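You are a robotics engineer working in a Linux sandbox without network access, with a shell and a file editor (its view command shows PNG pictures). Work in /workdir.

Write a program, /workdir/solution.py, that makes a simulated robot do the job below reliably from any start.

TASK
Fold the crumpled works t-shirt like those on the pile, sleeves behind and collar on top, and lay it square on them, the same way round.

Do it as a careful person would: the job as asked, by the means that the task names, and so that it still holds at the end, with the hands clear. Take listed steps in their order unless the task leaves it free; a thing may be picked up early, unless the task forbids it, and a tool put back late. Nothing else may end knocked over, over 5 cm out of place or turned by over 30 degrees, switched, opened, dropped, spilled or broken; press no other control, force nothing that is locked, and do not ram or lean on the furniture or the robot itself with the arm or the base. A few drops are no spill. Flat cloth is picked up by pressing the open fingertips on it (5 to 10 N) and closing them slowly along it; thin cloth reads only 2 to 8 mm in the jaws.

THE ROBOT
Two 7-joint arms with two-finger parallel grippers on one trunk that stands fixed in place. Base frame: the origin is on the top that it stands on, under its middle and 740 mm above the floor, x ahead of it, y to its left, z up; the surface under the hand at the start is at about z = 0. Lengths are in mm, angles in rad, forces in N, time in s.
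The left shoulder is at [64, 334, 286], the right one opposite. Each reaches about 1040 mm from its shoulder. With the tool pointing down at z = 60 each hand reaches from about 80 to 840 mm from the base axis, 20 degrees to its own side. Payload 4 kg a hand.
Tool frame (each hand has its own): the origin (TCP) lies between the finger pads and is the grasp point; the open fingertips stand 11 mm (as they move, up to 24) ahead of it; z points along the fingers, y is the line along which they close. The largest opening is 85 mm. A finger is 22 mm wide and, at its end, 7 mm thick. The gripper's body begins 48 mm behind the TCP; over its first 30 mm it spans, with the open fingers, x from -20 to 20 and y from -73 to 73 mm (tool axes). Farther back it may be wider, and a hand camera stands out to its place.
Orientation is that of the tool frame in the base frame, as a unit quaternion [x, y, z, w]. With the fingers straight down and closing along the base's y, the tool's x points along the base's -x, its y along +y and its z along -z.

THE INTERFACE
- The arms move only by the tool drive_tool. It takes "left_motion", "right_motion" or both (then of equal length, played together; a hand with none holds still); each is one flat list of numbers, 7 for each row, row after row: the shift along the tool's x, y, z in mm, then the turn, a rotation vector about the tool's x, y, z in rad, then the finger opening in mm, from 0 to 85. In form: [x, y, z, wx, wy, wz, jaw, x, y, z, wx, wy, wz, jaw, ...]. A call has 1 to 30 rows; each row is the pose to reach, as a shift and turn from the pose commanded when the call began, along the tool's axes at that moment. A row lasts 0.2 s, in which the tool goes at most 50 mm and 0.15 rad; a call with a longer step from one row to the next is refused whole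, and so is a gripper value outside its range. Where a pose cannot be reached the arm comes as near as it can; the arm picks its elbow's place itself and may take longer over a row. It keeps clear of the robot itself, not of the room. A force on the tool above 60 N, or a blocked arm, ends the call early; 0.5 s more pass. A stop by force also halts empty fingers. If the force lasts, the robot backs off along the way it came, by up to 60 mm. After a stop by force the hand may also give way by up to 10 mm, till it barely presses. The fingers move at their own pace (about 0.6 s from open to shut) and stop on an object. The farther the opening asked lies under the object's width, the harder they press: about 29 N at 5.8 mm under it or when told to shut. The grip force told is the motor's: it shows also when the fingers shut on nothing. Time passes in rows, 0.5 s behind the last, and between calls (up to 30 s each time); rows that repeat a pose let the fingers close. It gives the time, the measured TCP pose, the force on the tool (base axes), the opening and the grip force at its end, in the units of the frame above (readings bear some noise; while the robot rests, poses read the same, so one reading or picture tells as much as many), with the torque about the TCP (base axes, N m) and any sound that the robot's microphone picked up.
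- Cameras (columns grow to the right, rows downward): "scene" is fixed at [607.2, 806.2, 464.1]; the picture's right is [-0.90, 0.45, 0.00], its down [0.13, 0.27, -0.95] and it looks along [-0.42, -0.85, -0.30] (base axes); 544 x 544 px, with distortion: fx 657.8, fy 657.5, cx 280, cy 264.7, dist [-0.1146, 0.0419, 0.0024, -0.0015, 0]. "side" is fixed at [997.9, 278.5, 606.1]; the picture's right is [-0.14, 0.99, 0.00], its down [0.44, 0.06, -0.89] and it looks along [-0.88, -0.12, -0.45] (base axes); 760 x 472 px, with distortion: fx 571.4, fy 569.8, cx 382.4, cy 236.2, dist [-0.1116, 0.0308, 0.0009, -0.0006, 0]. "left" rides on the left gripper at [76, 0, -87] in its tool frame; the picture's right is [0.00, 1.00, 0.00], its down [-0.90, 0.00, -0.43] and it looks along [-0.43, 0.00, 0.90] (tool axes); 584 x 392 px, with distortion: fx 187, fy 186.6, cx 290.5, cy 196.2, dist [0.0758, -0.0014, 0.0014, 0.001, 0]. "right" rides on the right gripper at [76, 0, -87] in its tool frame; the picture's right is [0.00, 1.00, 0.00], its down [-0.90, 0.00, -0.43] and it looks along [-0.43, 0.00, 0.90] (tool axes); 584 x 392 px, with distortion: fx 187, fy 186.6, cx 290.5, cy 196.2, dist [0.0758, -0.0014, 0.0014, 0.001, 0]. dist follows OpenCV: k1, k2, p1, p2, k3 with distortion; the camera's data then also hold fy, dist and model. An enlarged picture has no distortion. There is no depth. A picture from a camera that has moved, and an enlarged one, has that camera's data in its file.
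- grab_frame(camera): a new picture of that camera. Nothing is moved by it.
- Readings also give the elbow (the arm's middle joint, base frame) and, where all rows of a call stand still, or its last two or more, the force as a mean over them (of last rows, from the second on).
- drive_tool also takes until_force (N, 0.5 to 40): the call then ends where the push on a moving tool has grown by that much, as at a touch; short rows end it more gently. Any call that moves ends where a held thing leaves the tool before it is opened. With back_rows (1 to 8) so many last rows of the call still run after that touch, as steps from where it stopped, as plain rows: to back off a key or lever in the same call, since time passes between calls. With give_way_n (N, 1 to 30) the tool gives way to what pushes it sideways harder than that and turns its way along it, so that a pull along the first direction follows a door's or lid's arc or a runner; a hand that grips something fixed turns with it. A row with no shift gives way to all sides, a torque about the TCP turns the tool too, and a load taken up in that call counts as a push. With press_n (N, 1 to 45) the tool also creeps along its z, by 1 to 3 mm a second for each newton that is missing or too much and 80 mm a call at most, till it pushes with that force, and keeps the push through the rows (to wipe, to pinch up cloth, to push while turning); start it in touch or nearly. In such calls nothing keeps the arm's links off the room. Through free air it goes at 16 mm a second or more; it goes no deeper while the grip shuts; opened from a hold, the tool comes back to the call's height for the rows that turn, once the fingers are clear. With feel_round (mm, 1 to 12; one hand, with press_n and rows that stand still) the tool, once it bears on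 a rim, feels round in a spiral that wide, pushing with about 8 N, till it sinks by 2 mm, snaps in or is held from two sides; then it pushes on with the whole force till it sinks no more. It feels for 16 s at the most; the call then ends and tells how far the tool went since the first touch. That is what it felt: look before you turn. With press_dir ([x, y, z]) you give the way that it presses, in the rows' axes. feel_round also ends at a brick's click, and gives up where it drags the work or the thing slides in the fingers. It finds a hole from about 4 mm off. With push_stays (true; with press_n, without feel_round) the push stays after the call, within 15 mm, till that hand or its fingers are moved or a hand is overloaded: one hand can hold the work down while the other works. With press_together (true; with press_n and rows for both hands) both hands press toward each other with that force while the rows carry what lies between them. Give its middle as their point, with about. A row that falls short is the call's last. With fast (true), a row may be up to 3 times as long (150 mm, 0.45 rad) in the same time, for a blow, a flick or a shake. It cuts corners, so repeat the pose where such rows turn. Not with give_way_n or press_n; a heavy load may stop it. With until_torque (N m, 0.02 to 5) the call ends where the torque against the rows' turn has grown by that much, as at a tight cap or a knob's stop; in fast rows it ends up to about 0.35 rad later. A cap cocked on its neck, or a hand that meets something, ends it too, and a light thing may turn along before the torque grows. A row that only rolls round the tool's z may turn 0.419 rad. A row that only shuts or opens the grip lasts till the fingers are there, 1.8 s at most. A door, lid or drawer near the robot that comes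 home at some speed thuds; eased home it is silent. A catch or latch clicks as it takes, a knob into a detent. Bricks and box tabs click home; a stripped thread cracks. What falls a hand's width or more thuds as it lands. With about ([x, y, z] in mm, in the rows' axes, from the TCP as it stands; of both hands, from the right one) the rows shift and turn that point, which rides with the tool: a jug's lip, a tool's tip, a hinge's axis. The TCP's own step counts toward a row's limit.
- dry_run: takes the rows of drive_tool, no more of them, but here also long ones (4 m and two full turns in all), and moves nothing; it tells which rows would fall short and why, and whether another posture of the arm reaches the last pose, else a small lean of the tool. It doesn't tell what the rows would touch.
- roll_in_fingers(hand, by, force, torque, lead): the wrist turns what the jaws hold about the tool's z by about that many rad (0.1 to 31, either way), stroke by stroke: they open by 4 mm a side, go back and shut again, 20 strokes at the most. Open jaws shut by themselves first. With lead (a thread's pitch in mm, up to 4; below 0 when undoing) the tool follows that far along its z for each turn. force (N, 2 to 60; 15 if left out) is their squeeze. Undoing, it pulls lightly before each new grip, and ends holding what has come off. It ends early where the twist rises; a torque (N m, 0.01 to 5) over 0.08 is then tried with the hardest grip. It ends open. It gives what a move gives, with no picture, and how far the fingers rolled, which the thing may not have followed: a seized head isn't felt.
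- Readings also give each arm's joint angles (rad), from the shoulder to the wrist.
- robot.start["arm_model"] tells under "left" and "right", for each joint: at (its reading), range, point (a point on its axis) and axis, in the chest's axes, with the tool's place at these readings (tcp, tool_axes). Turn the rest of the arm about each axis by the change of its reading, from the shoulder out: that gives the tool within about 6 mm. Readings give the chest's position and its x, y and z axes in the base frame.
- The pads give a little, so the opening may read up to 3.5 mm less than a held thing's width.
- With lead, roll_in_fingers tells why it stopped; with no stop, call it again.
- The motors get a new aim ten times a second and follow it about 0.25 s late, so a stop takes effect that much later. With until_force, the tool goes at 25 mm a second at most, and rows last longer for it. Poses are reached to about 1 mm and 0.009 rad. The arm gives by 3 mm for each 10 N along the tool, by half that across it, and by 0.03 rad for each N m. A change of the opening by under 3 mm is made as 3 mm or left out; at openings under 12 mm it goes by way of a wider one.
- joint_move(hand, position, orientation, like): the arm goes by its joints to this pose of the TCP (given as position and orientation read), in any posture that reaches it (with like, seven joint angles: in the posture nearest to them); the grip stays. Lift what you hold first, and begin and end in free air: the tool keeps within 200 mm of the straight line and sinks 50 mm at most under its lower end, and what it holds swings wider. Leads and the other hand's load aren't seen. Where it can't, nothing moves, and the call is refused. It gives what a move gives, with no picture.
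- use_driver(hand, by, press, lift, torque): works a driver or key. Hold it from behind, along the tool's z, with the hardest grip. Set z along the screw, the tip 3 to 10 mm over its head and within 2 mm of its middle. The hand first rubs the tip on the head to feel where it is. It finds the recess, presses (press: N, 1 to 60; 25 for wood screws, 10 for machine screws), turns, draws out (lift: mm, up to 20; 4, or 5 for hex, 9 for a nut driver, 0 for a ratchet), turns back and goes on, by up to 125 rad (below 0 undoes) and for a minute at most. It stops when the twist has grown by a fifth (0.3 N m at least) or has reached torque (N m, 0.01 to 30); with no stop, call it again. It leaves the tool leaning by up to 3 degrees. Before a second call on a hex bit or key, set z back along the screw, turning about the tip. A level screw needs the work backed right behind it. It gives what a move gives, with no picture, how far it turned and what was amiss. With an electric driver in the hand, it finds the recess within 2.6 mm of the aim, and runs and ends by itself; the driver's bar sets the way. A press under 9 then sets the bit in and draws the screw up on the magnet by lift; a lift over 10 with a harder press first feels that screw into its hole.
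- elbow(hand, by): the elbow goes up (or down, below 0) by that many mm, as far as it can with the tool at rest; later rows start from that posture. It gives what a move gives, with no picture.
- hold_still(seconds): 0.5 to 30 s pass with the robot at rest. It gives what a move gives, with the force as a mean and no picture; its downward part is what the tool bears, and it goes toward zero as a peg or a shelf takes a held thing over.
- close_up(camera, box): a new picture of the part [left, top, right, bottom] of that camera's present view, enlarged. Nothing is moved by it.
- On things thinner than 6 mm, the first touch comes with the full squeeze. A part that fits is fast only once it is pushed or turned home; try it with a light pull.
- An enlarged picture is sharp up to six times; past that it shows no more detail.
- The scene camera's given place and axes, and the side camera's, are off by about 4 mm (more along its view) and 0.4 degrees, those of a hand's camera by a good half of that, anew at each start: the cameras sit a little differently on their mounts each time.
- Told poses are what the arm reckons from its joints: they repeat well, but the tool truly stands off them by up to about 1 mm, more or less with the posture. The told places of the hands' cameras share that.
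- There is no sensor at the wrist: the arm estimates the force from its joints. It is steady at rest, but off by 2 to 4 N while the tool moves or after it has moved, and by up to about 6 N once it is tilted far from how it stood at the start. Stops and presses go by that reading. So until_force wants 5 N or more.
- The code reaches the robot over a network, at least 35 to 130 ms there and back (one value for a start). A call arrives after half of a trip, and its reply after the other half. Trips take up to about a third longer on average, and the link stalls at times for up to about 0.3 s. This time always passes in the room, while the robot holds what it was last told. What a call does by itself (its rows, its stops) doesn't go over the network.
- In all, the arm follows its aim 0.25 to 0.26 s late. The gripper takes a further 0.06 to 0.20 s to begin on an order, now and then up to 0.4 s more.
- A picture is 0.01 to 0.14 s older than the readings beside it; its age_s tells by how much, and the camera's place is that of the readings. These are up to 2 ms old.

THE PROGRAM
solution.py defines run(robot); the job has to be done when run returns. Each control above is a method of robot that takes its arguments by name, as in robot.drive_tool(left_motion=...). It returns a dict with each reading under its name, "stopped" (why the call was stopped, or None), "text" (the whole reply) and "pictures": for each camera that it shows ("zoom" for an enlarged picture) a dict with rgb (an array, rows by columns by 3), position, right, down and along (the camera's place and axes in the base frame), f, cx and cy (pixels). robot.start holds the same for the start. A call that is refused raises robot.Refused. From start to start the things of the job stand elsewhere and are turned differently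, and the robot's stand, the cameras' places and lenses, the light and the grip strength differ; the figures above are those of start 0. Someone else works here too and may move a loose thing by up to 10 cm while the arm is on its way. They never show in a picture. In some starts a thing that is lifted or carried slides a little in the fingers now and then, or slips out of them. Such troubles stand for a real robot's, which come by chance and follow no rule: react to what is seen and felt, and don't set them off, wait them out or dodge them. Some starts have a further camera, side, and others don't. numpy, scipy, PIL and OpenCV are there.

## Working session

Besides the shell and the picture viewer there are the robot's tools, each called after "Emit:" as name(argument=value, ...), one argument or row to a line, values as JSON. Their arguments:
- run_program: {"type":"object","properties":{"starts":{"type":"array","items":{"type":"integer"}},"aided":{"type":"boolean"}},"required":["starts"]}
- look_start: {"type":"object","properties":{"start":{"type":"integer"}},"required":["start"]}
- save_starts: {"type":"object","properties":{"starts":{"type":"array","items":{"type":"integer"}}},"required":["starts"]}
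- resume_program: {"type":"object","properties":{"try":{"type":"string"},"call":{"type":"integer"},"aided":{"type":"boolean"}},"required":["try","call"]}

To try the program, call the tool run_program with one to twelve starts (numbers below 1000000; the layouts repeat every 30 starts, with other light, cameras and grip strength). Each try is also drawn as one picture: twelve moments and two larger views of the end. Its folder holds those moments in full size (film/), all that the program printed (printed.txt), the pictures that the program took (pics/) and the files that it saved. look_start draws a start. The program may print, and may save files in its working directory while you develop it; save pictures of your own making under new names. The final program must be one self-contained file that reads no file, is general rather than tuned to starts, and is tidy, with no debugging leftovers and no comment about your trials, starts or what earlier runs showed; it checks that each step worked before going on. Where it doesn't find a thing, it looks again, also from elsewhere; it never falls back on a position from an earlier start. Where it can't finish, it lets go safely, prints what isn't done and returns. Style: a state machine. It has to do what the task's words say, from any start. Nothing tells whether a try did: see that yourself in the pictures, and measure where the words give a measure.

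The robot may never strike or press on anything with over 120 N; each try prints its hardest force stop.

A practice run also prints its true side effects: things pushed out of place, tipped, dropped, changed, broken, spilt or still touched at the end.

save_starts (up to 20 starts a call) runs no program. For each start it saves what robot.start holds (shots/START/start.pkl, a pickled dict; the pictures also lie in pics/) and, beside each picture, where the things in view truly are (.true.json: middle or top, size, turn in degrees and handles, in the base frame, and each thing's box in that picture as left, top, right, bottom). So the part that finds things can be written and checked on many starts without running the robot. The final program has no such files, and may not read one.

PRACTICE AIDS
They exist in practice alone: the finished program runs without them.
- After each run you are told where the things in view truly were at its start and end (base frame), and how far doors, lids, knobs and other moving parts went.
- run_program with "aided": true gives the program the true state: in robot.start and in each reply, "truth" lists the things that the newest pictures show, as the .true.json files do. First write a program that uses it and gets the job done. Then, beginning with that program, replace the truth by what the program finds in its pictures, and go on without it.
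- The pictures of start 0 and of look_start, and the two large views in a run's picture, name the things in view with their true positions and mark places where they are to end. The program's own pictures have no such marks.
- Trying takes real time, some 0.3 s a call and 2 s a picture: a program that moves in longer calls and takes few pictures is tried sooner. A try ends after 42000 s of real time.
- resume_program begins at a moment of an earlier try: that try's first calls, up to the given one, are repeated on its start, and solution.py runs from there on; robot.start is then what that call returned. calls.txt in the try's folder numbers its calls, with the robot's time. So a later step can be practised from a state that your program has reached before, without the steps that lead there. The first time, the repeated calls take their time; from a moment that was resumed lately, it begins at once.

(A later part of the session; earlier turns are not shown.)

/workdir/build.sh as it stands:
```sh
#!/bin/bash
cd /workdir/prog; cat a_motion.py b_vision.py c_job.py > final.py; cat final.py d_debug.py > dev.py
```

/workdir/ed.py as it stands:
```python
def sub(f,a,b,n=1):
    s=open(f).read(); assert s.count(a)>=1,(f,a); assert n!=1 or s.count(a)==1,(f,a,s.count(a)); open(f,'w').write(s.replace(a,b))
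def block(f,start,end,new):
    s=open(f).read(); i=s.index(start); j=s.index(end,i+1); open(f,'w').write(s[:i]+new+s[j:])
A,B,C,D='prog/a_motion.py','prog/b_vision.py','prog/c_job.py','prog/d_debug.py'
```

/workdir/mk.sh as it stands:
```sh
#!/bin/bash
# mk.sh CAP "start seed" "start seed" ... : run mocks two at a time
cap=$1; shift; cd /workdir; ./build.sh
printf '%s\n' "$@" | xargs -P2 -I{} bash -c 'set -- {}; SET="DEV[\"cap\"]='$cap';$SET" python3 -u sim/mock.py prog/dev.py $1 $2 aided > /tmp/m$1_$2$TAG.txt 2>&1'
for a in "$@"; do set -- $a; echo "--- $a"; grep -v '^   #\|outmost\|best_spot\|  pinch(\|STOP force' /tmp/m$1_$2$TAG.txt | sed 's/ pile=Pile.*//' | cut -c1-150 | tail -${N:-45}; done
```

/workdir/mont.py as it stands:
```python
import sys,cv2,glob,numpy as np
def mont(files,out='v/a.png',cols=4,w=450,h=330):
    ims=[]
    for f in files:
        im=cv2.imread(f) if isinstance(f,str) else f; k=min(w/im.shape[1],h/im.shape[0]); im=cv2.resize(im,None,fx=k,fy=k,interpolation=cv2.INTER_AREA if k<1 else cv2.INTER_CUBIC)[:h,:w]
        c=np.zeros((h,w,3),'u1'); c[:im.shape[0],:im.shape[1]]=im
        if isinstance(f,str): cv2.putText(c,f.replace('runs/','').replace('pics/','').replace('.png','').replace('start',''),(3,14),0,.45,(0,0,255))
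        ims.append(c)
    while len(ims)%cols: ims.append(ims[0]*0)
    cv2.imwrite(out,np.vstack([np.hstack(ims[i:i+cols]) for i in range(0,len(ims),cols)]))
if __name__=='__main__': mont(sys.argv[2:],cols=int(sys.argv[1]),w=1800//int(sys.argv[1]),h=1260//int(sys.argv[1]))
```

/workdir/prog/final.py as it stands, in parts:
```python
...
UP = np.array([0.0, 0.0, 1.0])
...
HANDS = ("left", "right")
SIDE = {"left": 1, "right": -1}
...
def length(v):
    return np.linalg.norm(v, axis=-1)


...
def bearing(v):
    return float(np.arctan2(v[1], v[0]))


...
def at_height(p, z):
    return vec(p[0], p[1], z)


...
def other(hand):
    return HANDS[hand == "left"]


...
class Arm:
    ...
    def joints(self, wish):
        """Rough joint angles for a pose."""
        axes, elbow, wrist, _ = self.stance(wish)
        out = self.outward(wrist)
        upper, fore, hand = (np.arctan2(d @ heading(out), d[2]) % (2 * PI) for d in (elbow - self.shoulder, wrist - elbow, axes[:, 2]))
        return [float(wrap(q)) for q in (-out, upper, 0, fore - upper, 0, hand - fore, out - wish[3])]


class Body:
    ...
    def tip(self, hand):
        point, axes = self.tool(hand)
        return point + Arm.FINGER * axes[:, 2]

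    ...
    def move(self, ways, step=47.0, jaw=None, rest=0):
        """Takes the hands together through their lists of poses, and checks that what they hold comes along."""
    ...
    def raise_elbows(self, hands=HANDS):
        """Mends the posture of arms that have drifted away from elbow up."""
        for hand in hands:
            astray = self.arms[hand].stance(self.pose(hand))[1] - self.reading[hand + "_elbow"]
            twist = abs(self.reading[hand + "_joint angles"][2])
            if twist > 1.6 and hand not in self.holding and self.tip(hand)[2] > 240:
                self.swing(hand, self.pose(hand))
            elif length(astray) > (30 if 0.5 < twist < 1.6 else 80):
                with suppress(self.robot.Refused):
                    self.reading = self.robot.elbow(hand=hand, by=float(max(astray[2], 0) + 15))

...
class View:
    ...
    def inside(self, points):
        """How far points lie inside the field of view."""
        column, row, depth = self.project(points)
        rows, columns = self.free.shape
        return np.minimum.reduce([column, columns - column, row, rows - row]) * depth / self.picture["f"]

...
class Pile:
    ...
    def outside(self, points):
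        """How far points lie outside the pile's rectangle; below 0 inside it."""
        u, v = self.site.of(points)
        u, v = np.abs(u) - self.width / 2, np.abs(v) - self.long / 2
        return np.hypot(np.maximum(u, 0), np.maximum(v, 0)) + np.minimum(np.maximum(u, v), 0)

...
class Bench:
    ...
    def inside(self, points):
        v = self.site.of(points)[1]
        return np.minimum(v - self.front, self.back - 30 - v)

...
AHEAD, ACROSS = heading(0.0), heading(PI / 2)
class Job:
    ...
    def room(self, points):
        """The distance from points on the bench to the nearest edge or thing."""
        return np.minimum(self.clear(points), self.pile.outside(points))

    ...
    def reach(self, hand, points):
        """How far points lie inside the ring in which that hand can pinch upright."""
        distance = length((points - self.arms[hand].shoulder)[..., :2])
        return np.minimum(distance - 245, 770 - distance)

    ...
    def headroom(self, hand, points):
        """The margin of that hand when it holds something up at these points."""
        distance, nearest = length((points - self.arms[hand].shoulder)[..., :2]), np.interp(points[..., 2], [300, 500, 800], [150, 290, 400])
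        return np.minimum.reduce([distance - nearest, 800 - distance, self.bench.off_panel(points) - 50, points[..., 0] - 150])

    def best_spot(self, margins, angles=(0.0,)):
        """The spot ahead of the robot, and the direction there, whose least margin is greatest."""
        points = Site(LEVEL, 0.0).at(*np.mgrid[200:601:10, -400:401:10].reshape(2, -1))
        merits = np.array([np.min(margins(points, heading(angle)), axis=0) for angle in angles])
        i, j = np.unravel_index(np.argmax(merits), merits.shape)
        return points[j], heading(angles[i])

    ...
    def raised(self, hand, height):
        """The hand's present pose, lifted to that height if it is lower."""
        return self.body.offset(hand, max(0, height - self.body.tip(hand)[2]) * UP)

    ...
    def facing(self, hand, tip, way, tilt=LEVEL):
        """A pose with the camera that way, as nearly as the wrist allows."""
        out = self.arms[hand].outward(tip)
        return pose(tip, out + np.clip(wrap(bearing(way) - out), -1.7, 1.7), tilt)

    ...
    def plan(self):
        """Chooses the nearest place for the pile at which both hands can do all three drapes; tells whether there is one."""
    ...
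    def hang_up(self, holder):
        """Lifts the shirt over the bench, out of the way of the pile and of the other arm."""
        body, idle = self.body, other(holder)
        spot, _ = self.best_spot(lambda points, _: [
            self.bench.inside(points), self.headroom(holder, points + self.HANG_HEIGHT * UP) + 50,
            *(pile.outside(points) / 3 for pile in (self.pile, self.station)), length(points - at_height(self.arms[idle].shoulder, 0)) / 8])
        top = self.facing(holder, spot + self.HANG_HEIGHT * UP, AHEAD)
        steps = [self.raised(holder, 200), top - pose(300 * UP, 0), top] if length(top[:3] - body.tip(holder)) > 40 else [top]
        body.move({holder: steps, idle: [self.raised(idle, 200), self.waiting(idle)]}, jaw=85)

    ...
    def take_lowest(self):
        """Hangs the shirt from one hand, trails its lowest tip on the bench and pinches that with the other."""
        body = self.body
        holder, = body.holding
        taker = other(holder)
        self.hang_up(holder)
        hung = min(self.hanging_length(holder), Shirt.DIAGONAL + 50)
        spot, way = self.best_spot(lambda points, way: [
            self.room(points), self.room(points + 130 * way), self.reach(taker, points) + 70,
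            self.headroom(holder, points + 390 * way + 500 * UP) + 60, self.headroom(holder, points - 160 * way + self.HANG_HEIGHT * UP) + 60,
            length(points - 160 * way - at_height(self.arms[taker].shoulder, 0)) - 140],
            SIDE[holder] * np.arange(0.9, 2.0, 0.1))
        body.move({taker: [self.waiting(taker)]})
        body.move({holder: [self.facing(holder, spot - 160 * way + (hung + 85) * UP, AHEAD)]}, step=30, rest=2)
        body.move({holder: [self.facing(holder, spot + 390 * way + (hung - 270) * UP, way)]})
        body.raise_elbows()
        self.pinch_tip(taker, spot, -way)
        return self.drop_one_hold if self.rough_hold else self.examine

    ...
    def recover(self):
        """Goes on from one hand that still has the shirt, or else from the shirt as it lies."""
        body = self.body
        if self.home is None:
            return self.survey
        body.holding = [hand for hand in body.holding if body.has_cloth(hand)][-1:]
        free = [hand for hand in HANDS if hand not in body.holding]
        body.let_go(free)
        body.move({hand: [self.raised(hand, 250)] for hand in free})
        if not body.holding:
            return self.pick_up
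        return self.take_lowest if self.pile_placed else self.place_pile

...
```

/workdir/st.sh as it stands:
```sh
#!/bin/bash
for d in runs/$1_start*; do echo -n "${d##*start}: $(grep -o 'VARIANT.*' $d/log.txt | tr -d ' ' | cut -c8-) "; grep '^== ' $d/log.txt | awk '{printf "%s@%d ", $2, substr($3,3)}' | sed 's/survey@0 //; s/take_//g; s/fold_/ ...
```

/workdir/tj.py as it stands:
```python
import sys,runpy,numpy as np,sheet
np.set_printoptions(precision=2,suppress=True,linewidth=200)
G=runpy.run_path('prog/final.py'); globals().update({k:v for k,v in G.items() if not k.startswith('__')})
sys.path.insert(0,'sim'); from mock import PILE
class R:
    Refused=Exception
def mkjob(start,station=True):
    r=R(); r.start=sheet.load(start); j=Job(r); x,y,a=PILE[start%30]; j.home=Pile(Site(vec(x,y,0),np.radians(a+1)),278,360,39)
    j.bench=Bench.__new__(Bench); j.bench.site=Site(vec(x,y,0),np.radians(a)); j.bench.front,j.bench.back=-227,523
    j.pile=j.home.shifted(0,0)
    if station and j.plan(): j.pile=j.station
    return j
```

```bash
cd /workdir; ls /tmp/mock/23_0/ | tr '\n' ' '; cat mt.py; cat ms.py; python3 - <<'EOF'
import glob,cv2
from mont import mont
f=sorted(glob.glob('/tmp/mock/23_0/p*_left.png')+glob.glob('/tmp/mock/23_0/p*_right.png'))[-4:]
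mont([cv2.imread(x) for x in f],cols=2,w=584,h=392)
EOF
```

```text
film.png m.pkl p001_scene.png p002_right.png p003_left.png p004_side.png p005_scene.png p006_side.png p007_left.png p008_left.png p009_right.png p010_right.png p011_left.png p012_left.png p013_right.png p014_left.png p015_scene.png p016_side.png p017_right.png p018_left.png p019_left.png p020_left.png p021_scene.png p022_scene.png p023_right.png p024_right.png p025_scene.png p026_scene.png p027_left.png p028_left.png p029_scene.png p030_scene.png p031_left.png p032_left.png p033_scene.png p034_scene.png p035_left.png p036_scene.png p037_scene.png p038_right.png p039_left.png p040_left.png p041_left.png s01_survey.pkl s02_pick_up.pkl s03_place_pile.pkl s04_take_lowest.pkl s05_examine.pkl s06_drop_one_hold.pkl s07_take_lowest.pkl s08_examine.pkl s09_take_sleeve.pkl s10_examine.pkl s11_take_sleeve.pkl s12_examine.pkl s13_take_sleeve.pkl s14_examine.pkl s15_spread.pkl s16_fold_across.pkl s17_fold_sides.pkl s18_inspect.pkl s19_lift_off.pkl # top views of mock film at given times: python3 mt.py DIR t1 t2 ...  (appends a row per DIR)
import sys,pickle,cv2
sys.path.insert(0,'sim'); import mock,numpy as np
rows=[]
for spec in sys.argv[1:]:
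    d,ts=spec.split(':'); m=mock.Mock.__new__(mock.Mock); m.__dict__.update(pickle.load(open(f'/tmp/mock/{d}/m.pkl','rb'))); row=[]
    for t in ts.split(','):
        side=t.endswith('s'); t=float(t.rstrip('s')); x=list(min(m.film,key=lambda x:abs(x[5]-t))); x[1]=x[1][:4]; x[2]=x[2][:4]; x[3]=x[3][:4]
        if side: al=m.V*.97-mock.Z*.243; p=dict(position=x[4]+mock.Z*200-al*1500,along=al,right=m.U,down=np.cross(al,m.U),f=720,cx=180,cy=180)
        else: p=dict(position=x[4]+mock.Z*3000-m.U*50+m.V*50,along=-mock.Z,right=m.U,down=-m.V,f=1300,cx=180,cy=180)
        row.append(cv2.putText(m.draw(p,360,360,x),f'{d} {x[5]:.0f}',(3,14),0,.5,(255,0,0)))
    rows.append(np.hstack(row))
W=max(r.shape[1] for r in rows); cv2.imwrite('/workdir/v/a.png',np.vstack([np.pad(r,((0,0),(0,W-r.shape[1]),(0,0))) for r in rows])[...,::-1])
import sys,pickle,os
sys.path.insert(0,'sim'); import mock,numpy as np
m=mock.Mock.__new__(mock.Mock); m.__dict__.update(pickle.load(open(f'/tmp/mock/{sys.argv[1]}/m.pkl','rb')))
kw=eval('dict('+(sys.argv[4] if len(sys.argv)>4 else '')+')')
m.sheet('/workdir/v/a.png',float(sys.argv[2]),float(sys.argv[3]),**kw)
```

View /workdir/v/a.png

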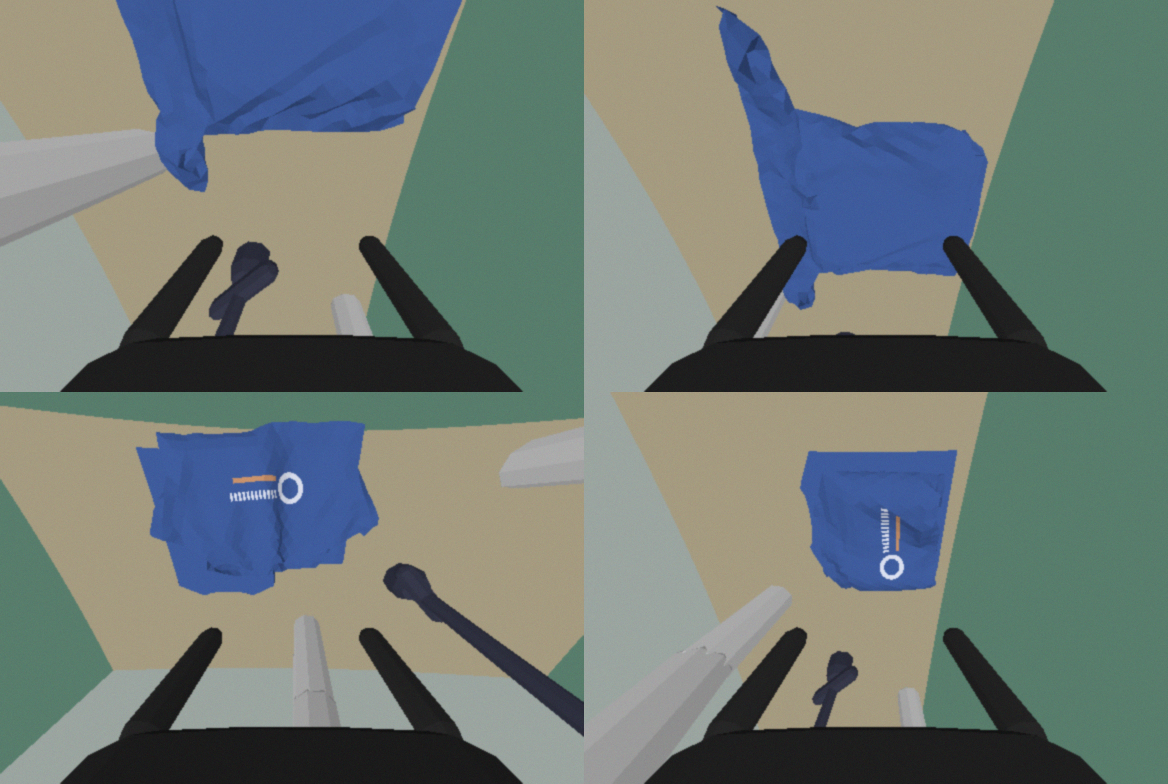

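```bash
cd /workdir; sed -n '/== fold_sides/,/== inspect/p' /tmp/m23_0.txt | grep -v ' pic ' | sed 's/ real=[0-9]*//; s/\.0\([],]\)/\1/g; s/, /,/g; s/q\[[^]]*\]//g' | cut -c1-170; python3 mt.py 23_0:262s,267s,269s,270s,271s 23_0:272s,273s,274s,276s,279 ; diff <(sed -n '/def side_fold_ways/,/return/p' prog_013/c_job.py) <(sed -n '/def side_fold_ways/,/return/p' prog/c_job.py)
```

```text
== fold_sides t=248.6 span=670.3 drop=475.0 at=int64 holding=[] pile=Pile([458.82 284.69],46,290x368,39)
  HELD {}
   #135 drive 16  t=252.5 | l [338,138,440] w85.0 F[0,-1,0]  | r [426,-464,329] w85.0 F[0,1,-1] 
   #136 elbow 0 {'hand': 'left','by': 16.710885841870436} t=254.7 | l [338,138,440] w85.0 F[0,0,0]  elbow [92,321,705] ideal [ 86. 312. 706.]
  find(View,Site([380.28 165.92],46.0),surface) -> Site([430.4  131.98],48.3)
  find_side_fold(View,Site([498.26  52.01],46.0)) -> (-134.5,-46.0)
   #138 drive 9  t=257.4 | l [266,90,250] w85.0 F[0,0,-1]  | r [422,-62,250] w85.0 F[0,0,-1] 
   #139 drive 6  t=259.2 | l [265,90,10] w50.0 F[1,0,0]  | r [422,-60,10] w50.0 F[1,0,1] 
   #140 drive 6 {'press_n': 7} t=261.0 | l [265,90,-2] w50.0 F[0,-1,3]  | r [422,-60,-3] w50.0 F[1,-1,1] 
   #141 drive 3 {'press_n': 7} t=263.2 | l [265,90,2] w5.7 F[0,0,7]  | r [422,-60,-9] w4.8 F[-2,1,0] 
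  pinch({right: [422.13 -61.39   0.    -0.77   0.     0.     0.  ],left: [265.3   90.03   0.    -0.77   0.     0.     0.  ]},50) -> True
   #142 drive 18  t=267.4 | l [347,271,582] w5.7 F[3,-4,1]  | r [507,117,584] w4.8 F[-3,4,0] 
   #143 drive 28  t=273.7 | l [323,232,65] w5.7 F[2,-2,-1]  | r [481,78,65] w4.8 F[-1,1,0] 
   #144 drive 1  t=274.8 | l [323,232,65] w28.0 F[0,0,0]  | r [481,78,65] w28.0 F[-1,1,0] 
   #145 drive 3  t=276.0 | l [304,211,106] w28.0 F[1,1,0]  | r [462,58,106] w28.0 F[-1,-1,0] 
== inspect t=276.0 span=670.3 drop=475.0 at=int64 holding=[] pile=Pile([458.82 284.69],46,290x368,39)
1c1
<     def side_fold_ways(self, pile):
---
>     def side_fold_ways(self, pile, hands):
3,7c3,6
<         site, half, ways = pile.site, pile.width / 2, {}
<         stops = [(half - 245, Shirt.SLEEVE_DROP + 55, 0), (half - 245, Shirt.SLEEVE_DROP + 5, 0), (half + 10, 275, 0.6), (0, 118, 0.6), (8 - half, 26, 0.6)]
<         for along, hand in zip(Shirt.SIDE_HOLDS + (2, 5), self.hands_along(site.v)):
<             ways[hand] = [pose(site.at(u, along - pile.long / 2, pile.top + z), bearing(-site.v), tilt * site.u) for u, z, tilt in stops]
<         return ways
---
>         half = pile.width / 2
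>         stops = [(half - 232, 10, Shirt.SLEEVE_DROP + 55, 0), (half - 232, 10, Shirt.SLEEVE_DROP + 5, 0), (half + 27, 10, 280, 0.6),
>                  (6, 4, 118, 0.6), (12 - half, 0, 26, 0.6)]
>         return {hand: [self.side_hold(pile.site, u, v + along - pile.long / 2, pile.top + z, tilt) for u, v, z, tilt in stops]
```

View /workdir/v/a.png

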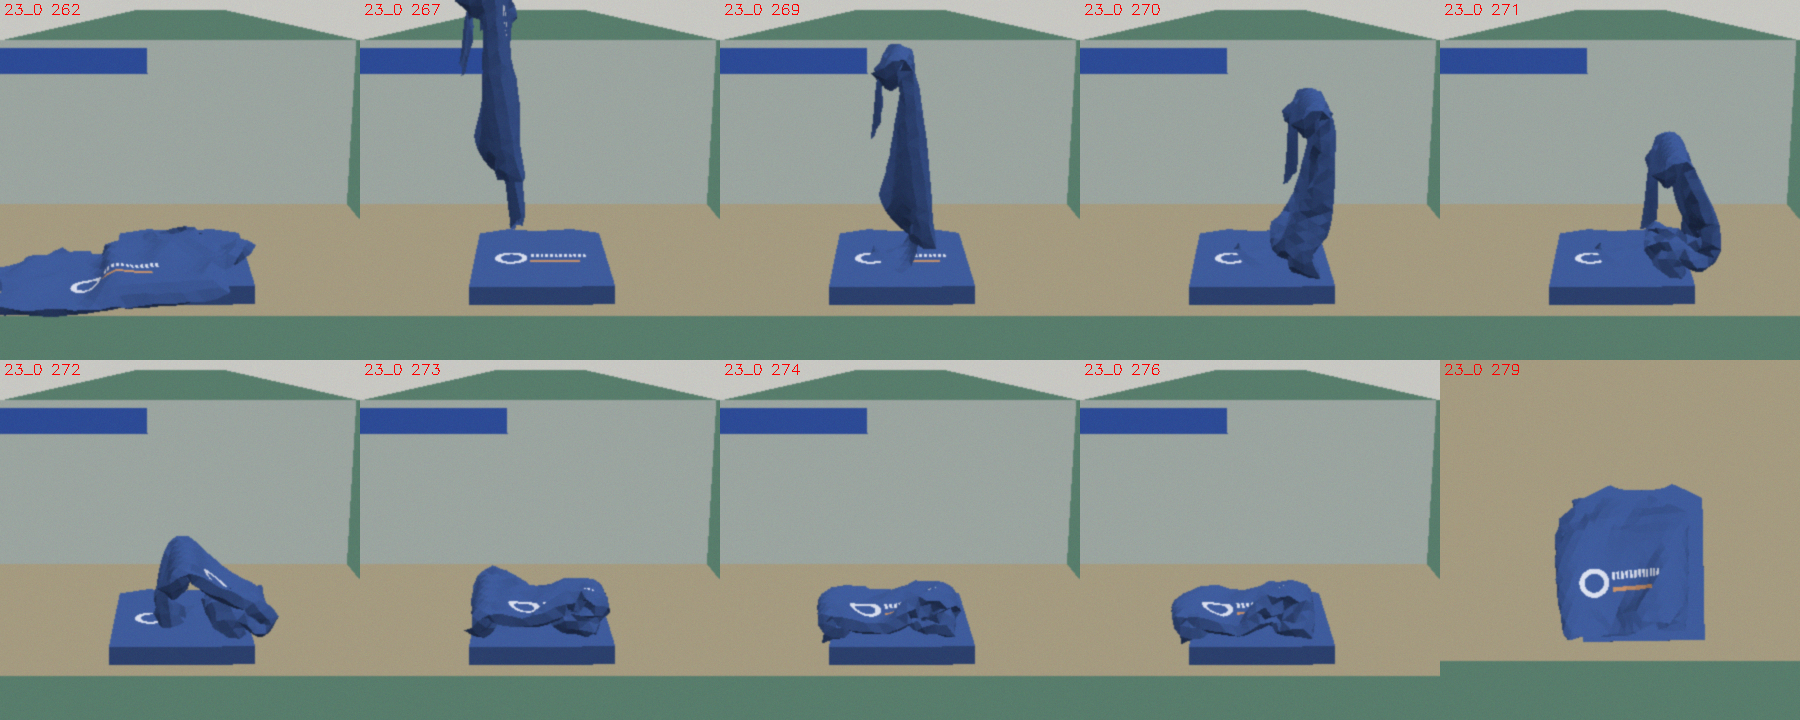

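```bash
cd /workdir; python3 - <<'EOF'
from ed import *
sub(A,"if twist > 1.6 and hand not in self.holding and self.tip(hand)[2] > 240:","if twist > 1.3 and self.tip(hand)[2] > (700 if hand in self.holding else 240):")
sub(C,"""            self.bench.inside(points), self.headroom(holder, points + self.HANG_HEIGHT * UP) + 50,
""","""            self.bench.inside(points), self.headroom(holder, points + self.HANG_HEIGHT * UP) + 50,
            (length(points - at_height(self.arms[holder].shoulder, 0)) - 420) / 3,
""")
sub(C,"""step=30, rest=2)
        body.move({holder: [self.facing(holder, spot + 390""","""step=30, rest=2)
        body.raise_elbows([holder])
        body.move({holder: [self.facing(holder, spot + 390""")
sub(C,"""        body.move({hand: [self.raised(hand, 250)] for hand in free})
""","""        body.move({hand: [self.raised(hand, 250)] for hand in free})
        body.raise_elbows(free)
""")
EOF
./build.sh; cat > t5.py <<'EOF'
from tj import *
for s in (7,9,2,0,1,23,10,14,16,20):
    j=mkjob(s,False); j.plan(); out=f'{s}:'
    for pile in (j.home,j.station):
      j.pile=pile
      for holder in HANDS:
        self=j; idle=other(holder)
        m=lambda points,_:[self.bench.inside(points), self.headroom(holder, points + self.HANG_HEIGHT * UP) + 50,(length(points - at_height(self.arms[holder].shoulder, 0)) - 420) / 3,*(pile.outside(points) / 3 for pile in (self.pile, self.station)), length(points - at_height(self.arms[idle].shoulder, 0)) / 8]
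        spot,_=j.best_spot(m); out+=f' {holder[0]} {spot[:2].astype(int)} d{length(spot[:2]-j.arms[holder].shoulder[:2]):.0f} p{pile.outside(spot):.0f} q2 {j.arms[holder].joints(j.facing(holder,spot+850*UP,AHEAD))[1]:.1f}|'
    print(out)
    out='    trail'
    for holder in HANDS:
        taker=other(holder)
        m=lambda points, way: [self.room(points), self.room(points + 130 * way), self.reach(taker, points) + 70,
            self.headroom(holder, points + 390 * way + 500 * UP) + 60, self.headroom(holder, points - 160 * way + self.HANG_HEIGHT * UP) + 60,
            length(points - 160 * way - at_height(self.arms[taker].shoulder, 0)) - 140]
        spot,way=j.best_spot(m,SIDE[holder] * np.arange(0.9, 2.0, 0.1)); out+=f' {holder[0]} {spot[:2].astype(int)} {bearing(way):.1f} m{min(m(spot,way)):.0f} start {(spot-160*way)[:2].round()} end {(spot+390*way)[:2].round()} in {j.bench.inside(spot+390*way):.0f}|'
    print(out)
EOF
python3 t5.py
```

```text
7: l [ 290 -150] d532 p392 q2 0.1| r [370 130] d555 p135 q2 0.1| l [ 290 -150] d532 p392 q2 0.1| r [370 130] d555 p135 q2 0.1|
    trail l [310  20] 1.2 m136 start [ 252. -129.] end [451. 383.] in 302| r [350 170] -1.4 m117 start [323. 328.] end [ 416. -214.] in -96|
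9: l [ 370 -130] d555 p320 q2 0.1| r [370 130] d555 p133 q2 0.1| l [ 370 -130] d555 p320 q2 0.1| r [370 130] d555 p133 q2 0.1|
    trail l [340 -20] 1.3 m144 start [ 297. -174.] end [444. 356.] in 338| r [360 140] -1.4 m133 start [333. 298.] end [ 426. -244.] in -74|
2: l [ 290 -150] d532 p441 q2 0.1| r [370 130] d555 p184 q2 0.1| l [ 290 -150] d532 p391 q2 0.1| r [370 130] d555 p134 q2 0.1|
    trail l [310  20] 1.2 m135 start [ 252. -129.] end [451. 383.] in 302| r [350 170] -1.4 m117 start [323. 328.] end [ 416. -214.] in -96|
0: l [ 290 -150] d532 p491 q2 0.1| r [370 130] d555 p234 q2 0.1| l [ 290 -150] d532 p391 q2 0.1| r [370 130] d555 p134 q2 0.1|
    trail l [310  20] 1.2 m135 start [ 252. -129.] end [451. 383.] in 302| r [350 170] -1.4 m117 start [323. 328.] end [ 416. -214.] in -96|
1: l [ 290 -150] d532 p591 q2 0.1| r [370 130] d555 p334 q2 0.1| l [ 290 -150] d532 p391 q2 0.1| r [370 130] d555 p134 q2 0.1|
    trail l [310  20] 1.2 m135 start [ 252. -129.] end [451. 383.] in 302| r [350 170] -1.4 m117 start [323. 328.] end [ 416. -214.] in -96|
23: l [ 290 -150] d532 p291 q2 0.1| r [260 150] d520 p96 q2 0.0| l [ 290 -150] d532 p291 q2 0.1| r [260 150] d520 p96 q2 0.0|
    trail l [300 -50] 1.3 m94 start [ 257. -204.] end [404. 326.] in 295| r [310 110] -1.4 m90 start [283. 268.] end [ 376. -274.] in -110|
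10: l [550 -40] d614 p464 q2 0.2| r [550  70] d633 p560 q2 0.2| l [550 -40] d614 p190 q2 0.2| r [550  70] d633 p300 q2 0.2|
    trail l [420  90] 1.5 m182 start [409. -70.] end [448. 479.] in 172| r [430 100] -1.5 m170 start [419. 260.] end [ 458. -289.] in 162|
14: l [600  80] d595 p615 q2 0.2| r [590 110] d689 p639 q2 0.3| l [600  80] d595 p185 q2 0.2| r [590 110] d689 p215 q2 0.3|
    trail l [450 100] 1.5 m202 start [439. -60.] end [478. 489.] in 192| r [390 170] -1.3 m146 start [347. 324.] end [ 494. -206.] in 176|
16: l [560  30] d583 p285 q2 0.1| r [480 100] d601 p334 q2 0.2| l [560  30] d583 p160 q2 0.1| r [480 100] d601 p252 q2 0.2|
    trail l [ 330 -220] 1.5 m104 start [ 319. -380.] end [358. 169.] in 97| r [380  50] -1.3 m161 start [337. 204.] end [ 484. -326.] in 358|
20: l [ 600 -210] d764 p1063 q2 0.4| r [ 600 -180] d561 p1042 q2 0.1| l [ 600 -210] d764 p789 q2 0.4| r [ 600 -180] d561 p775 q2 0.1|
    trail l [ 350 -200] 1.4 m124 start [ 323. -358.] end [416. 184.] in -75| r [ 460 -210] -1.8 m168 start [496. -54.] end [ 371. -590.] in 216|
```

```bash
cd /workdir; sed -i "s/grep -v '^   #/grep -v 'HELD {}\\\\|^   #/" mk.sh; SET="Job.REFOLD_UNTIL=0" N=70 ./mk.sh 230 "1 0" "14 0"
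```

```text
--- 1 0
== survey t=0.0 span=None drop=None at=None holding=[] pile=None
  refit(View, True) -> Pile([671.02 496.61],46.0,289x370,38)
  refit(View, False) -> Pile([671.86 496.77],46.0,288x369,39)
  plan() -> True
== pick_up t=31.2 span=None drop=None at=None holding=[]
  pinch_tip(right, [567.27 147.64   0.  ], [0.95 0.3  0.  ]) -> None
== place_pile t=45.6 span=None drop=None at=None holding=['right']
  HELD {'right': [[-335, -167]]}
  refit(View, False) -> Pile([671.5  497.11],46.0,290x368,39)
  refit(View, False) -> Pile([533.94 354.7 ],46.0,290x368,39)
  push_pile(Site([532.91 352.92],46.0), 24) -> True
== take_lowest t=62.2 span=None drop=None at=None holding=['right']
  HELD {'right': [[-335, -167]]}
  hanging_length(right) -> 749.9
  pinch_tip(left, [350. 170.   0.], [-0.17  0.99 -0.  ]) -> None
== examine t=83.4 span=None drop=None at=None holding=['right', 'left']
  HELD {'left': [[206, -638], [334, -212]], 'right': [[-335, -167]]}
  stretch(810.0) -> 732.2
  ORACLE near [[427.  19.  53. 755.] [564. 738. 700.  24.]] drop [327.  12.  25.   5.] vision drop_one_hold truth drop_one_hold span=717 drop=None at=
== drop_one_hold t=91.6 span=717.2 drop=None at=None holding=['right', 'left']
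  HELD {'left': [[206, -638], [334, -212]], 'right': [[-335, -167]]}
== take_lowest t=95.1 span=717.2 drop=None at=None holding=['right']
  HELD {'right': [[-335, -167]]}
  hanging_length(right) -> 739.1
  pinch_tip(left, [350. 170.   0.], [-0.17  0.99 -0.  ]) -> None
== examine t=120.2 span=717.2 drop=None at=None holding=['right', 'left']
  HELD {'left': [[213, -619], [342, -174]], 'right': [[-335, -167]]}
  stretch(810.0) -> 721.3
  ORACLE near [[437.  22.  28. 731.] [561. 722. 727.  18.]] drop [338.  16. -24.  10.] vision drop_one_hold truth drop_one_hold span=706 drop=None at=
== drop_one_hold t=128.3 span=706.3 drop=None at=None holding=['right', 'left']
  HELD {'left': [[213, -619], [342, -174]], 'right': [[-335, -167]]}
== take_lowest t=132.6 span=706.3 drop=None at=None holding=['left']
  HELD {'left': [[213, -619], [342, -174]]}
  hanging_length(left) -> 679.3
  pinch_tip(right, [320.  10.   0.], [-0.27 -0.96 -0.  ]) -> None
== examine t=163.8 span=706.3 drop=None at=None holding=['left', 'right']
  HELD {'left': [[213, -619], [342, -174]], 'right': [[-334, -183]]}
  stretch(810.0) -> 676.4
  ORACLE near [[439.  23.  14. 677.] [524. 678. 675.   9.]] drop [338.  14.  13.  -9.] vision drop_one_hold truth drop_one_hold span=661 drop=None at=
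== drop_one_hold t=174.9 span=661.4 drop=None at=None holding=['left', 'right']
  HELD {'left': [[213, -619], [342, -174]], 'right': [[-334, -183]]}
== take_lowest t=179.1 span=661.4 drop=None at=None holding=['left']
  HELD {'left': [[213, -619], [342, -174]]}
  hanging_length(left) -> 674.4
  pinch_tip(right, [320.  10.   0.], [-0.27 -0.96 -0.  ]) -> None
== examine t=201.5 span=661.4 drop=None at=None holding=['left', 'right']
  HELD {'left': [[213, -619], [342, -174]], 'right': [[-329, -180]]}
  stretch(810.0) -> 698.5
  ORACLE near [[441.  22.  22. 713.] [520. 700. 714.  22.]] drop [329.  14.  11. -13.] vision drop_one_hold truth drop_one_hold span=684 drop=None at=
== drop_one_hold t=208.9 span=683.5 drop=None at=None holding=['left', 'right']
  HELD {'left': [[213, -619], [342, -174]], 'right': [[-329, -180]]}
== take_lowest t=212.4 span=683.5 drop=None at=None holding=['right']
  HELD {'right': [[-329, -180]]}
  hanging_length(right) -> 694.4
  pinch_tip(left, [350. 170.   0.], [-0.17  0.99 -0.  ]) -> None
== examine t=235.3 span=683.5 drop=None at=None holding=['right', 'left']
  HELD {'left': [[153, -632]], 'right': [[-329, -180]]}
  stretch(810.0) -> 710.0
  ORACLE near [[290.  29. 506. 724.] [539. 726. 658.  22.]] drop [200.  22. 450. -19.] vision take_sleeve truth take_sleeve span=695 drop=445.0 at=110
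== take_sleeve t=243.6 span=695.0 drop=445.0 at=int64 holding=['right', 'left']
CAPPED
bench -223.0 521.0 home Pile([671.86 496.77],46.0,288x369,39) station Pile([532.91 352.92],46.0,288x369,39) (0, -171) (-140, -190) ('right', 'left')
end t=245 real=382
--- 14 0
== survey t=0.0 span=None drop=None at=None holding=[] pile=None
  refit(View, True) -> Pile([ 176.54 -625.61],271.1,289x370,38)
  refit(View, False) -> Pile([ 177.54 -625.79],271.1,289x368,39)
  plan() -> True
== pick_up t=35.1 span=None drop=None at=None holding=[]
Set back: no cloth shows where the shirt should lie
== recover t=41.4 span=None drop=None at=None holding=[]
== pick_up t=45.8 span=None drop=None at=None holding=[]
  pinch_tip(left, [ 130.57 -389.43    0.  ], [ 0.02 -1.    0.  ]) -> None
== place_pile t=58.5 span=None drop=None at=None holding=['left']
  HELD {'left': [[-337, -178]]}
!! t=59.6 left vs robot -1
!! t=59.6 right vs robot -1
  refit(View, False) -> Pile([ 176.34 -625.81],270.8,289x369,39)
  refit(View, False) -> Pile([ 403.   -621.47],271.1,288x369,39)
  refit(View, False) -> Pile([ 396.94 -269.64],271.1,288x369,39)
  refit(View, False) -> Pile([ 421.45 -269.98],270.6,290x369,39)
  push_pile(Site([ 420.5  -246.19],271.1), 24) -> True
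== take_lowest t=105.6 span=None drop=None at=None holding=['left']
  HELD {'left': [[-337, -178]]}
  hanging_length(left) -> 735.0
  pinch_tip(right, [460. 120.   0.], [ 0.03 -1.   -0.  ]) -> None
== examine t=131.1 span=None drop=None at=None holding=['left', 'right']
  HELD {'left': [[-337, -178]], 'right': [[208, -633]]}
  stretch(810.0) -> 766.2
  ORACLE near [[523. 769. 680.  19.] [399.  27. 527. 756.]] drop [254. -22. 459. -13.] vision take_sleeve truth take_sleeve span=751 drop=440.0 at=-10
== take_sleeve t=139.3 span=751.2 drop=440.0 at=int64 holding=['left', 'right']
  HELD {'left': [[-337, -178]], 'right': [[208, -633]]}
  pinch_tip(right, [445. 120.   0.], [ 0.91 -0.41  0.  ]) -> None
== examine t=156.6 span=751.2 drop=440.0 at=int64 holding=['left', 'right']
  HELD {'left': [[-337, -178]], 'right': [[340, -152]]}
  stretch(810.0) -> 695.9
  ORACLE near [[496. 733. 719.  22.] [781. 536.  29. 674.]] drop [488. 511. -13.  -1.] vision spread truth spread span=681 drop=495.0 at=-100
== spread t=165.5 span=680.9 drop=495.0 at=int64 holding=['left', 'right']
  HELD {'left': [[-337, -178]], 'right': [[340, -152]]}
== fold_across t=180.3 span=680.9 drop=495.0 at=int64 holding=[]
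  find_seams((View, View), Site([ 161.46 -272.88],270.6)) -> ([468.24 -71.45   0.  ], [ 454.47 -451.62    0.  ])
  stretch(455.0) -> 454.7
== fold_sides t=208.2 span=680.9 drop=495.0 at=int64 holding=[]
  find(View, Site([ 369.29 -130.55],270.6), surface) -> Site([ 321.41 -133.97],274.1)
  find_side_fold(View, Site([ 204.9  -132.39],270.6)) -> (-142.0, -18.0)
== inspect t=234.1 span=680.9 drop=495.0 at=int64 holding=[]
  find(View, Site([ 421.45 -269.98],270.6), 67.0) -> Site([ 395.66 -245.75],274.1)
  creases(<7448>) -> 0.076
  flaws(View) -> (the shirt sticks out over the pile)
== return_pile t=240.1 span=680.9 drop=495.0 at=int64 holding=[]
  refit(View, False) -> Pile([ 427.4  -606.13],271.1,292x367,39)
!! t=254.7 right vs panel -4
!! t=255.0 right vs panel -19
!! t=255.3 right vs panel -34
  refit(View, False) -> Pile([ 174.77 -611.54],271.1,287x369,39)
  push_pile(Site([ 177.54 -625.79],271.1), 30) -> True
== finish t=264.8 span=680.9 drop=495.0 at=int64 holding=[]
Not done: the shirt sticks out over the pile
bench -229.0 521.0 home Pile([ 177.54 -625.79],271.1,289x368,39) station Pile([ 420.5  -246.19],271.1,289x368,39) (0, -260) (-140, -215) ('right', 'le
end t=267 real=382
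```

```bash
cd /workdir; sed -n '/== pick_up/,/== take_lowest/p;/== return_pile/,$p' /tmp/m14_0.txt | grep -v ' pic \|HELD' | sed 's/ real=[0-9]*//; s/\.0\([],]\)/\1/g; s/, /,/g; s/ span=.*//; s/ F\[[^]]*\]//g' | cut -c1-200
```

```text
== pick_up t=35.1
  best_spot(<lambda>) -> ([230.   0.   0.],[1. 0. 0.])
   #21 drive 12  t=38.1 | l [206,0,440] w85.0 q[0.5,0.2,-0.8,1.2,0.2,1.8,-1.3] | r [427,-463,330] w85.0 q[-0.4,0.2,0,1.5,-0,1.5,0.4]
  outmost(<5161>,[-0.46 -0.89  0.  ]) -> ([ 121.6 -390.4    0. ],[0.7  0.71 0.  ])
  outmost(<5161>,[ 0.02 -1.    0.  ]) -> ([ 130.57 -389.43    0.  ],[0.55 0.84 0.  ])
  outmost(<5161>,[-0.83 -0.56  0.  ]) -> ([ 120. -390.    0.],[0.74 0.67 0.  ])
  outmost(<5161>,[ 0.5  -0.87  0.  ]) -> ([ 283.33 -341.33    0.  ],[-0.49  0.87  0.  ])
  outmost(<5161>,[-1.   -0.09  0.  ]) -> ([  -1.71 -177.14    0.  ],[ 1.   -0.03  0.  ])
  outmost(<5161>,[ 0.94 -0.34  0.  ]) -> ([ 309.41 -288.71    0.  ],[-0.94  0.33  0.  ])
  outmost(<5161>,[-0.82  0.57  0.  ]) -> ([   3.2 -166.8    0. ],[ 0.97 -0.24  0.  ])
  outmost(<5161>,[0.9  0.43 0.  ]) -> ([326.86 -51.43   0.  ],[-0.91 -0.4   0.  ])
  outmost(<5161>,[-0.16  0.99  0.  ]) -> ([231.33  -2.67   0.  ],[ 0.16 -0.99  0.  ])
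   #26 drive 11  t=41.4 | l [220,-490,270] w85.0 q[1,1.1,-1,0.6,0.5,1.1,-0.8]
Set back: no cloth shows where the shirt should lie
== recover t=41.4
   #28 drive 1  t=42.8 | l [220,-491,270] w50.0 q[1,1.1,-1,0.6,0.5,1.1,-0.8] | r [427,-463,330] w50.0 q[-0.4,0.2,0,1.5,-0,1.5,0.4]
   #29 drive 1  t=43.6 | l [220,-491,270] w50.0 q[1,1.1,-1,0.6,0.5,1.1,-0.8] | r [427,-463,330] w50.0 q[-0.4,0.2,0,1.5,-0,1.5,0.4]
   #30 elbow 0 {'hand': 'left','by': 53.14173860760525} t=45.8 | l [220,-491,270] w50.0 q[1.1,1,-0.3,0.6,-0.2,1,-0.5] elbow [210,15,520] ideal [178.   5. 526.]
== pick_up t=45.8
  best_spot(<lambda>) -> ([230.   0.   0.],[1. 0. 0.])
   #31 drive 11  t=49.1 | l [206,-1,440] w85.0 q[1.1,0.1,-0.1,1.2,0,1.8,-1.2] | r [427,-463,330] w85.0 q[-0.4,0.2,0,1.5,-0,1.5,0.4]
  outmost(<5164>,[-0.46 -0.89  0.  ]) -> ([ 121.6 -390.4    0. ],[0.7  0.71 0.  ])
  outmost(<5164>,[ 0.02 -1.    0.  ]) -> ([ 130.57 -389.43    0.  ],[0.55 0.84 0.  ])
  outmost(<5164>,[-0.83 -0.56  0.  ]) -> ([ 120. -390.    0.],[0.74 0.67 0.  ])
  outmost(<5164>,[ 0.5  -0.87  0.  ]) -> ([ 283.33 -341.33    0.  ],[-0.49  0.87  0.  ])
  outmost(<5164>,[-1.   -0.09  0.  ]) -> ([  -1.71 -177.14    0.  ],[ 1.   -0.02  0.  ])
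  outmost(<5164>,[ 0.94 -0.34  0.  ]) -> ([ 310.   -287.11    0.  ],[-0.95  0.32  0.  ])
  outmost(<5164>,[-0.82  0.57  0.  ]) -> ([   3.2 -166.8    0. ],[ 0.97 -0.24  0.  ])
  outmost(<5164>,[0.9  0.43 0.  ]) -> ([326.86 -51.43   0.  ],[-0.92 -0.39  0.  ])
  outmost(<5164>,[-0.16  0.99  0.  ]) -> ([231.33  -2.67   0.  ],[ 0.17 -0.99  0.  ])
   #36 drive 10  t=52.2 | l [211,-420,270] w85.0 q[1.2,0.9,-0.2,0.6,-0.2,1.3,-1.1]
  outmost(<9004>,[ 0.02 -1.    0.  ]) -> ([ 125.69 -392.71    0.  ],[0.46 0.89 0.  ])
   #38 drive 8  t=54.5 | l [135,-376,10] w45.0 q[1.3,1.4,-0.3,0.3,-0.1,1.5,-0.7]
   #39 drive 6 {'press_n': 7} t=56.3 | l [134,-376,8] w45.0 q[1.3,1.4,-0.3,0.3,-0.1,1.5,-0.7]
   #40 drive 3 {'press_n': 7} t=58.5 | l [133,-376,6] w4.8 q[1.3,1.4,-0.3,0.4,-0.1,1.5,-0.7]
  pinch({left: [ 134.86 -374.93    0.     -0.65   -0.4     0.3    -0.  ]},45) -> True
  pinch_tip(left,[ 130.57 -389.43    0.  ],[ 0.02 -1.    0.  ]) -> None
== place_pile t=58.5
  best_spot(<lambda>) -> ([590.  70.   0.],[1. 0. 0.])
!! t=59.6 left vs robot -1
!! t=59.6 right vs robot -1
   #41 drive 28  t=64.7 | l [590,70,848] w4.8 q[0.4,0.1,-0.1,0.6,0,1.1,-0.5] | r [426,-464,330] w85.0 q[-0.4,0.2,0,1.5,-0,1.5,0.4]
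   #42 drive 12  t=67.7 | r [177,-599,420] w85.0 q[-0.7,-0.1,0.4,1.5,0,1.7,-0.4]
  refit(View,False) -> Pile([ 176.34 -625.81],270.8,289x369,39)
   #44 drive 17  t=72.1 | r [-45,-630,4] w85.0 q[-1.6,0.6,0.4,2.3,-0.7,0.4,-0.5]
   #45 drive 13  t=75.3 | r [235,-600,2] w85.0 q[-0.6,0.6,0.5,2.3,-0.8,0.4,-1.3]
   #46 drive 6  t=77.1 | r [201,-600,232] w85.0 q[-0.1,0.1,1.1,2,-0.1,1.1,-1.9]
   #47 drive 12  t=80.1 | r [426,-570,420] w85.0 q[-0.1,0.4,0.8,1.1,-0.2,1.8,-0.8]
  refit(View,False) -> Pile([ 403.   -621.47],271.1,288x369,39)
   #49 drive 12  t=83.4 | r [408,-803,4] w85.0 q[-0.6,1,0.6,1.3,-0.6,1,-0.2]
   #50 drive 19  t=87.8 | r [424,-398,2] w85.0 q[0.2,0.7,0.6,2.1,-0.7,0.5,-0.6]
   #51 drive 6  t=89.7 | r [424,-432,232] w85.0 q[0.5,0.3,0.9,1.8,-0.3,1.2,-1]
   #52 drive 23  t=94.9 | r [421,-273,421] w85.0 q[0.5,0.1,0.4,1.3,-0.1,1.7,1.5]
  refit(View,False) -> Pile([ 396.94 -269.64],271.1,288x369,39)
   #54 drive 17  t=99.2 | r [176,-274,4] w85.0 q[0.5,0.7,0,2.4,-0,0.5,-0.4]
   #55 drive 3  t=100.4 | r [229,-270,2] w85.0 q[0.3,0.6,0,2.4,-0,0.4,-0.3]
   #56 drive 8  t=102.6 | r [195,-271,232] w85.0 q[0.4,-0.4,0,2.3,0,1.2,-0.4]
   #57 drive 12  t=105.6 | r [421,-293,421] w85.0 q[0.5,0.1,0.5,1.3,-0.1,1.7,1.6]
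  refit(View,False) -> Pile([ 421.45 -269.98],270.6,290x369,39)
  push_pile(Site([ 420.5  -246.19],271.1),24) -> True
== take_lowest t=105.6
== return_pile t=240.1
   #117 drive 11  t=243.4 | l [418,-103,4] w85.0 q[0.2,0.9,-0.6,1.9,-0.6,0.1,1.6] | r [426,-464,330] w85.0 q[-0.7,0.2,-0.5,1.5,0.1,1.5,0.2]
   #118 drive 18  t=247.6 | l [390,-484,2] w85.0 q[1.1,1.3,0.2,0.6,-0.6,0.7,0.8]
   #119 drive 6  t=249.4 | l [390,-450,232] w85.0 q[1.1,1,0.2,0.6,-0.5,1.1,0.6]
   #120 drive 5  t=251.0 | l [323,-410,420] w85.0 q[1.3,0.7,0.4,0.6,-0.3,1.2,0.4]
  refit(View,False) -> Pile([ 427.4  -606.13],271.1,292x367,39)
!! t=254.7 right vs panel -4
!! t=255.0 right vs panel -19
!! t=255.3 right vs panel -34
   #122 drive 24  t=256.8 | l [425,464,331] w85.0 q[0.5,0.3,1.1,1.5,-0.2,1.5,0.6] | r [648,-602,4] w85.0 q[-0.7,1,-0.4,1.3,0.3,0.6,0.3]
   #123 drive 13  t=260.0 | r [369,-622,2] w85.0 q[-1.2,0.7,-0.4,2.1,0.4,0.2,0.6]
   #124 drive 6  t=261.8 | r [403,-622,232] w85.0 q[-1.4,0.4,-0.8,1.7,0.1,1,0.7]
   #125 drive 12  t=264.8 | r [177,-599,420] w85.0 q[-1.7,-0,-0.5,1.4,-0,1.7,-0.4]
  refit(View,False) -> Pile([ 174.77 -611.54],271.1,287x369,39)
  push_pile(Site([ 177.54 -625.79],271.1),30) -> True
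== finish t=264.8
   #127 drive 1  t=265.8 | l [425,464,331] w85.0 q[0.5,0.3,1.1,1.5,-0.2,1.5,0.6] | r [177,-599,421] w85.0 q[-1.7,-0,-0.5,1.4,-0,1.7,-0.4]
Not done: the shirt sticks out over the pile
bench -229.0 521.0 home Pile([ 177.54 -625.79],271.1,289x368,39) station Pile([ 420.5  -246.19],271.1,289x368,39) (0,-260) (-140,-215) ('right','left')
end t=267
```

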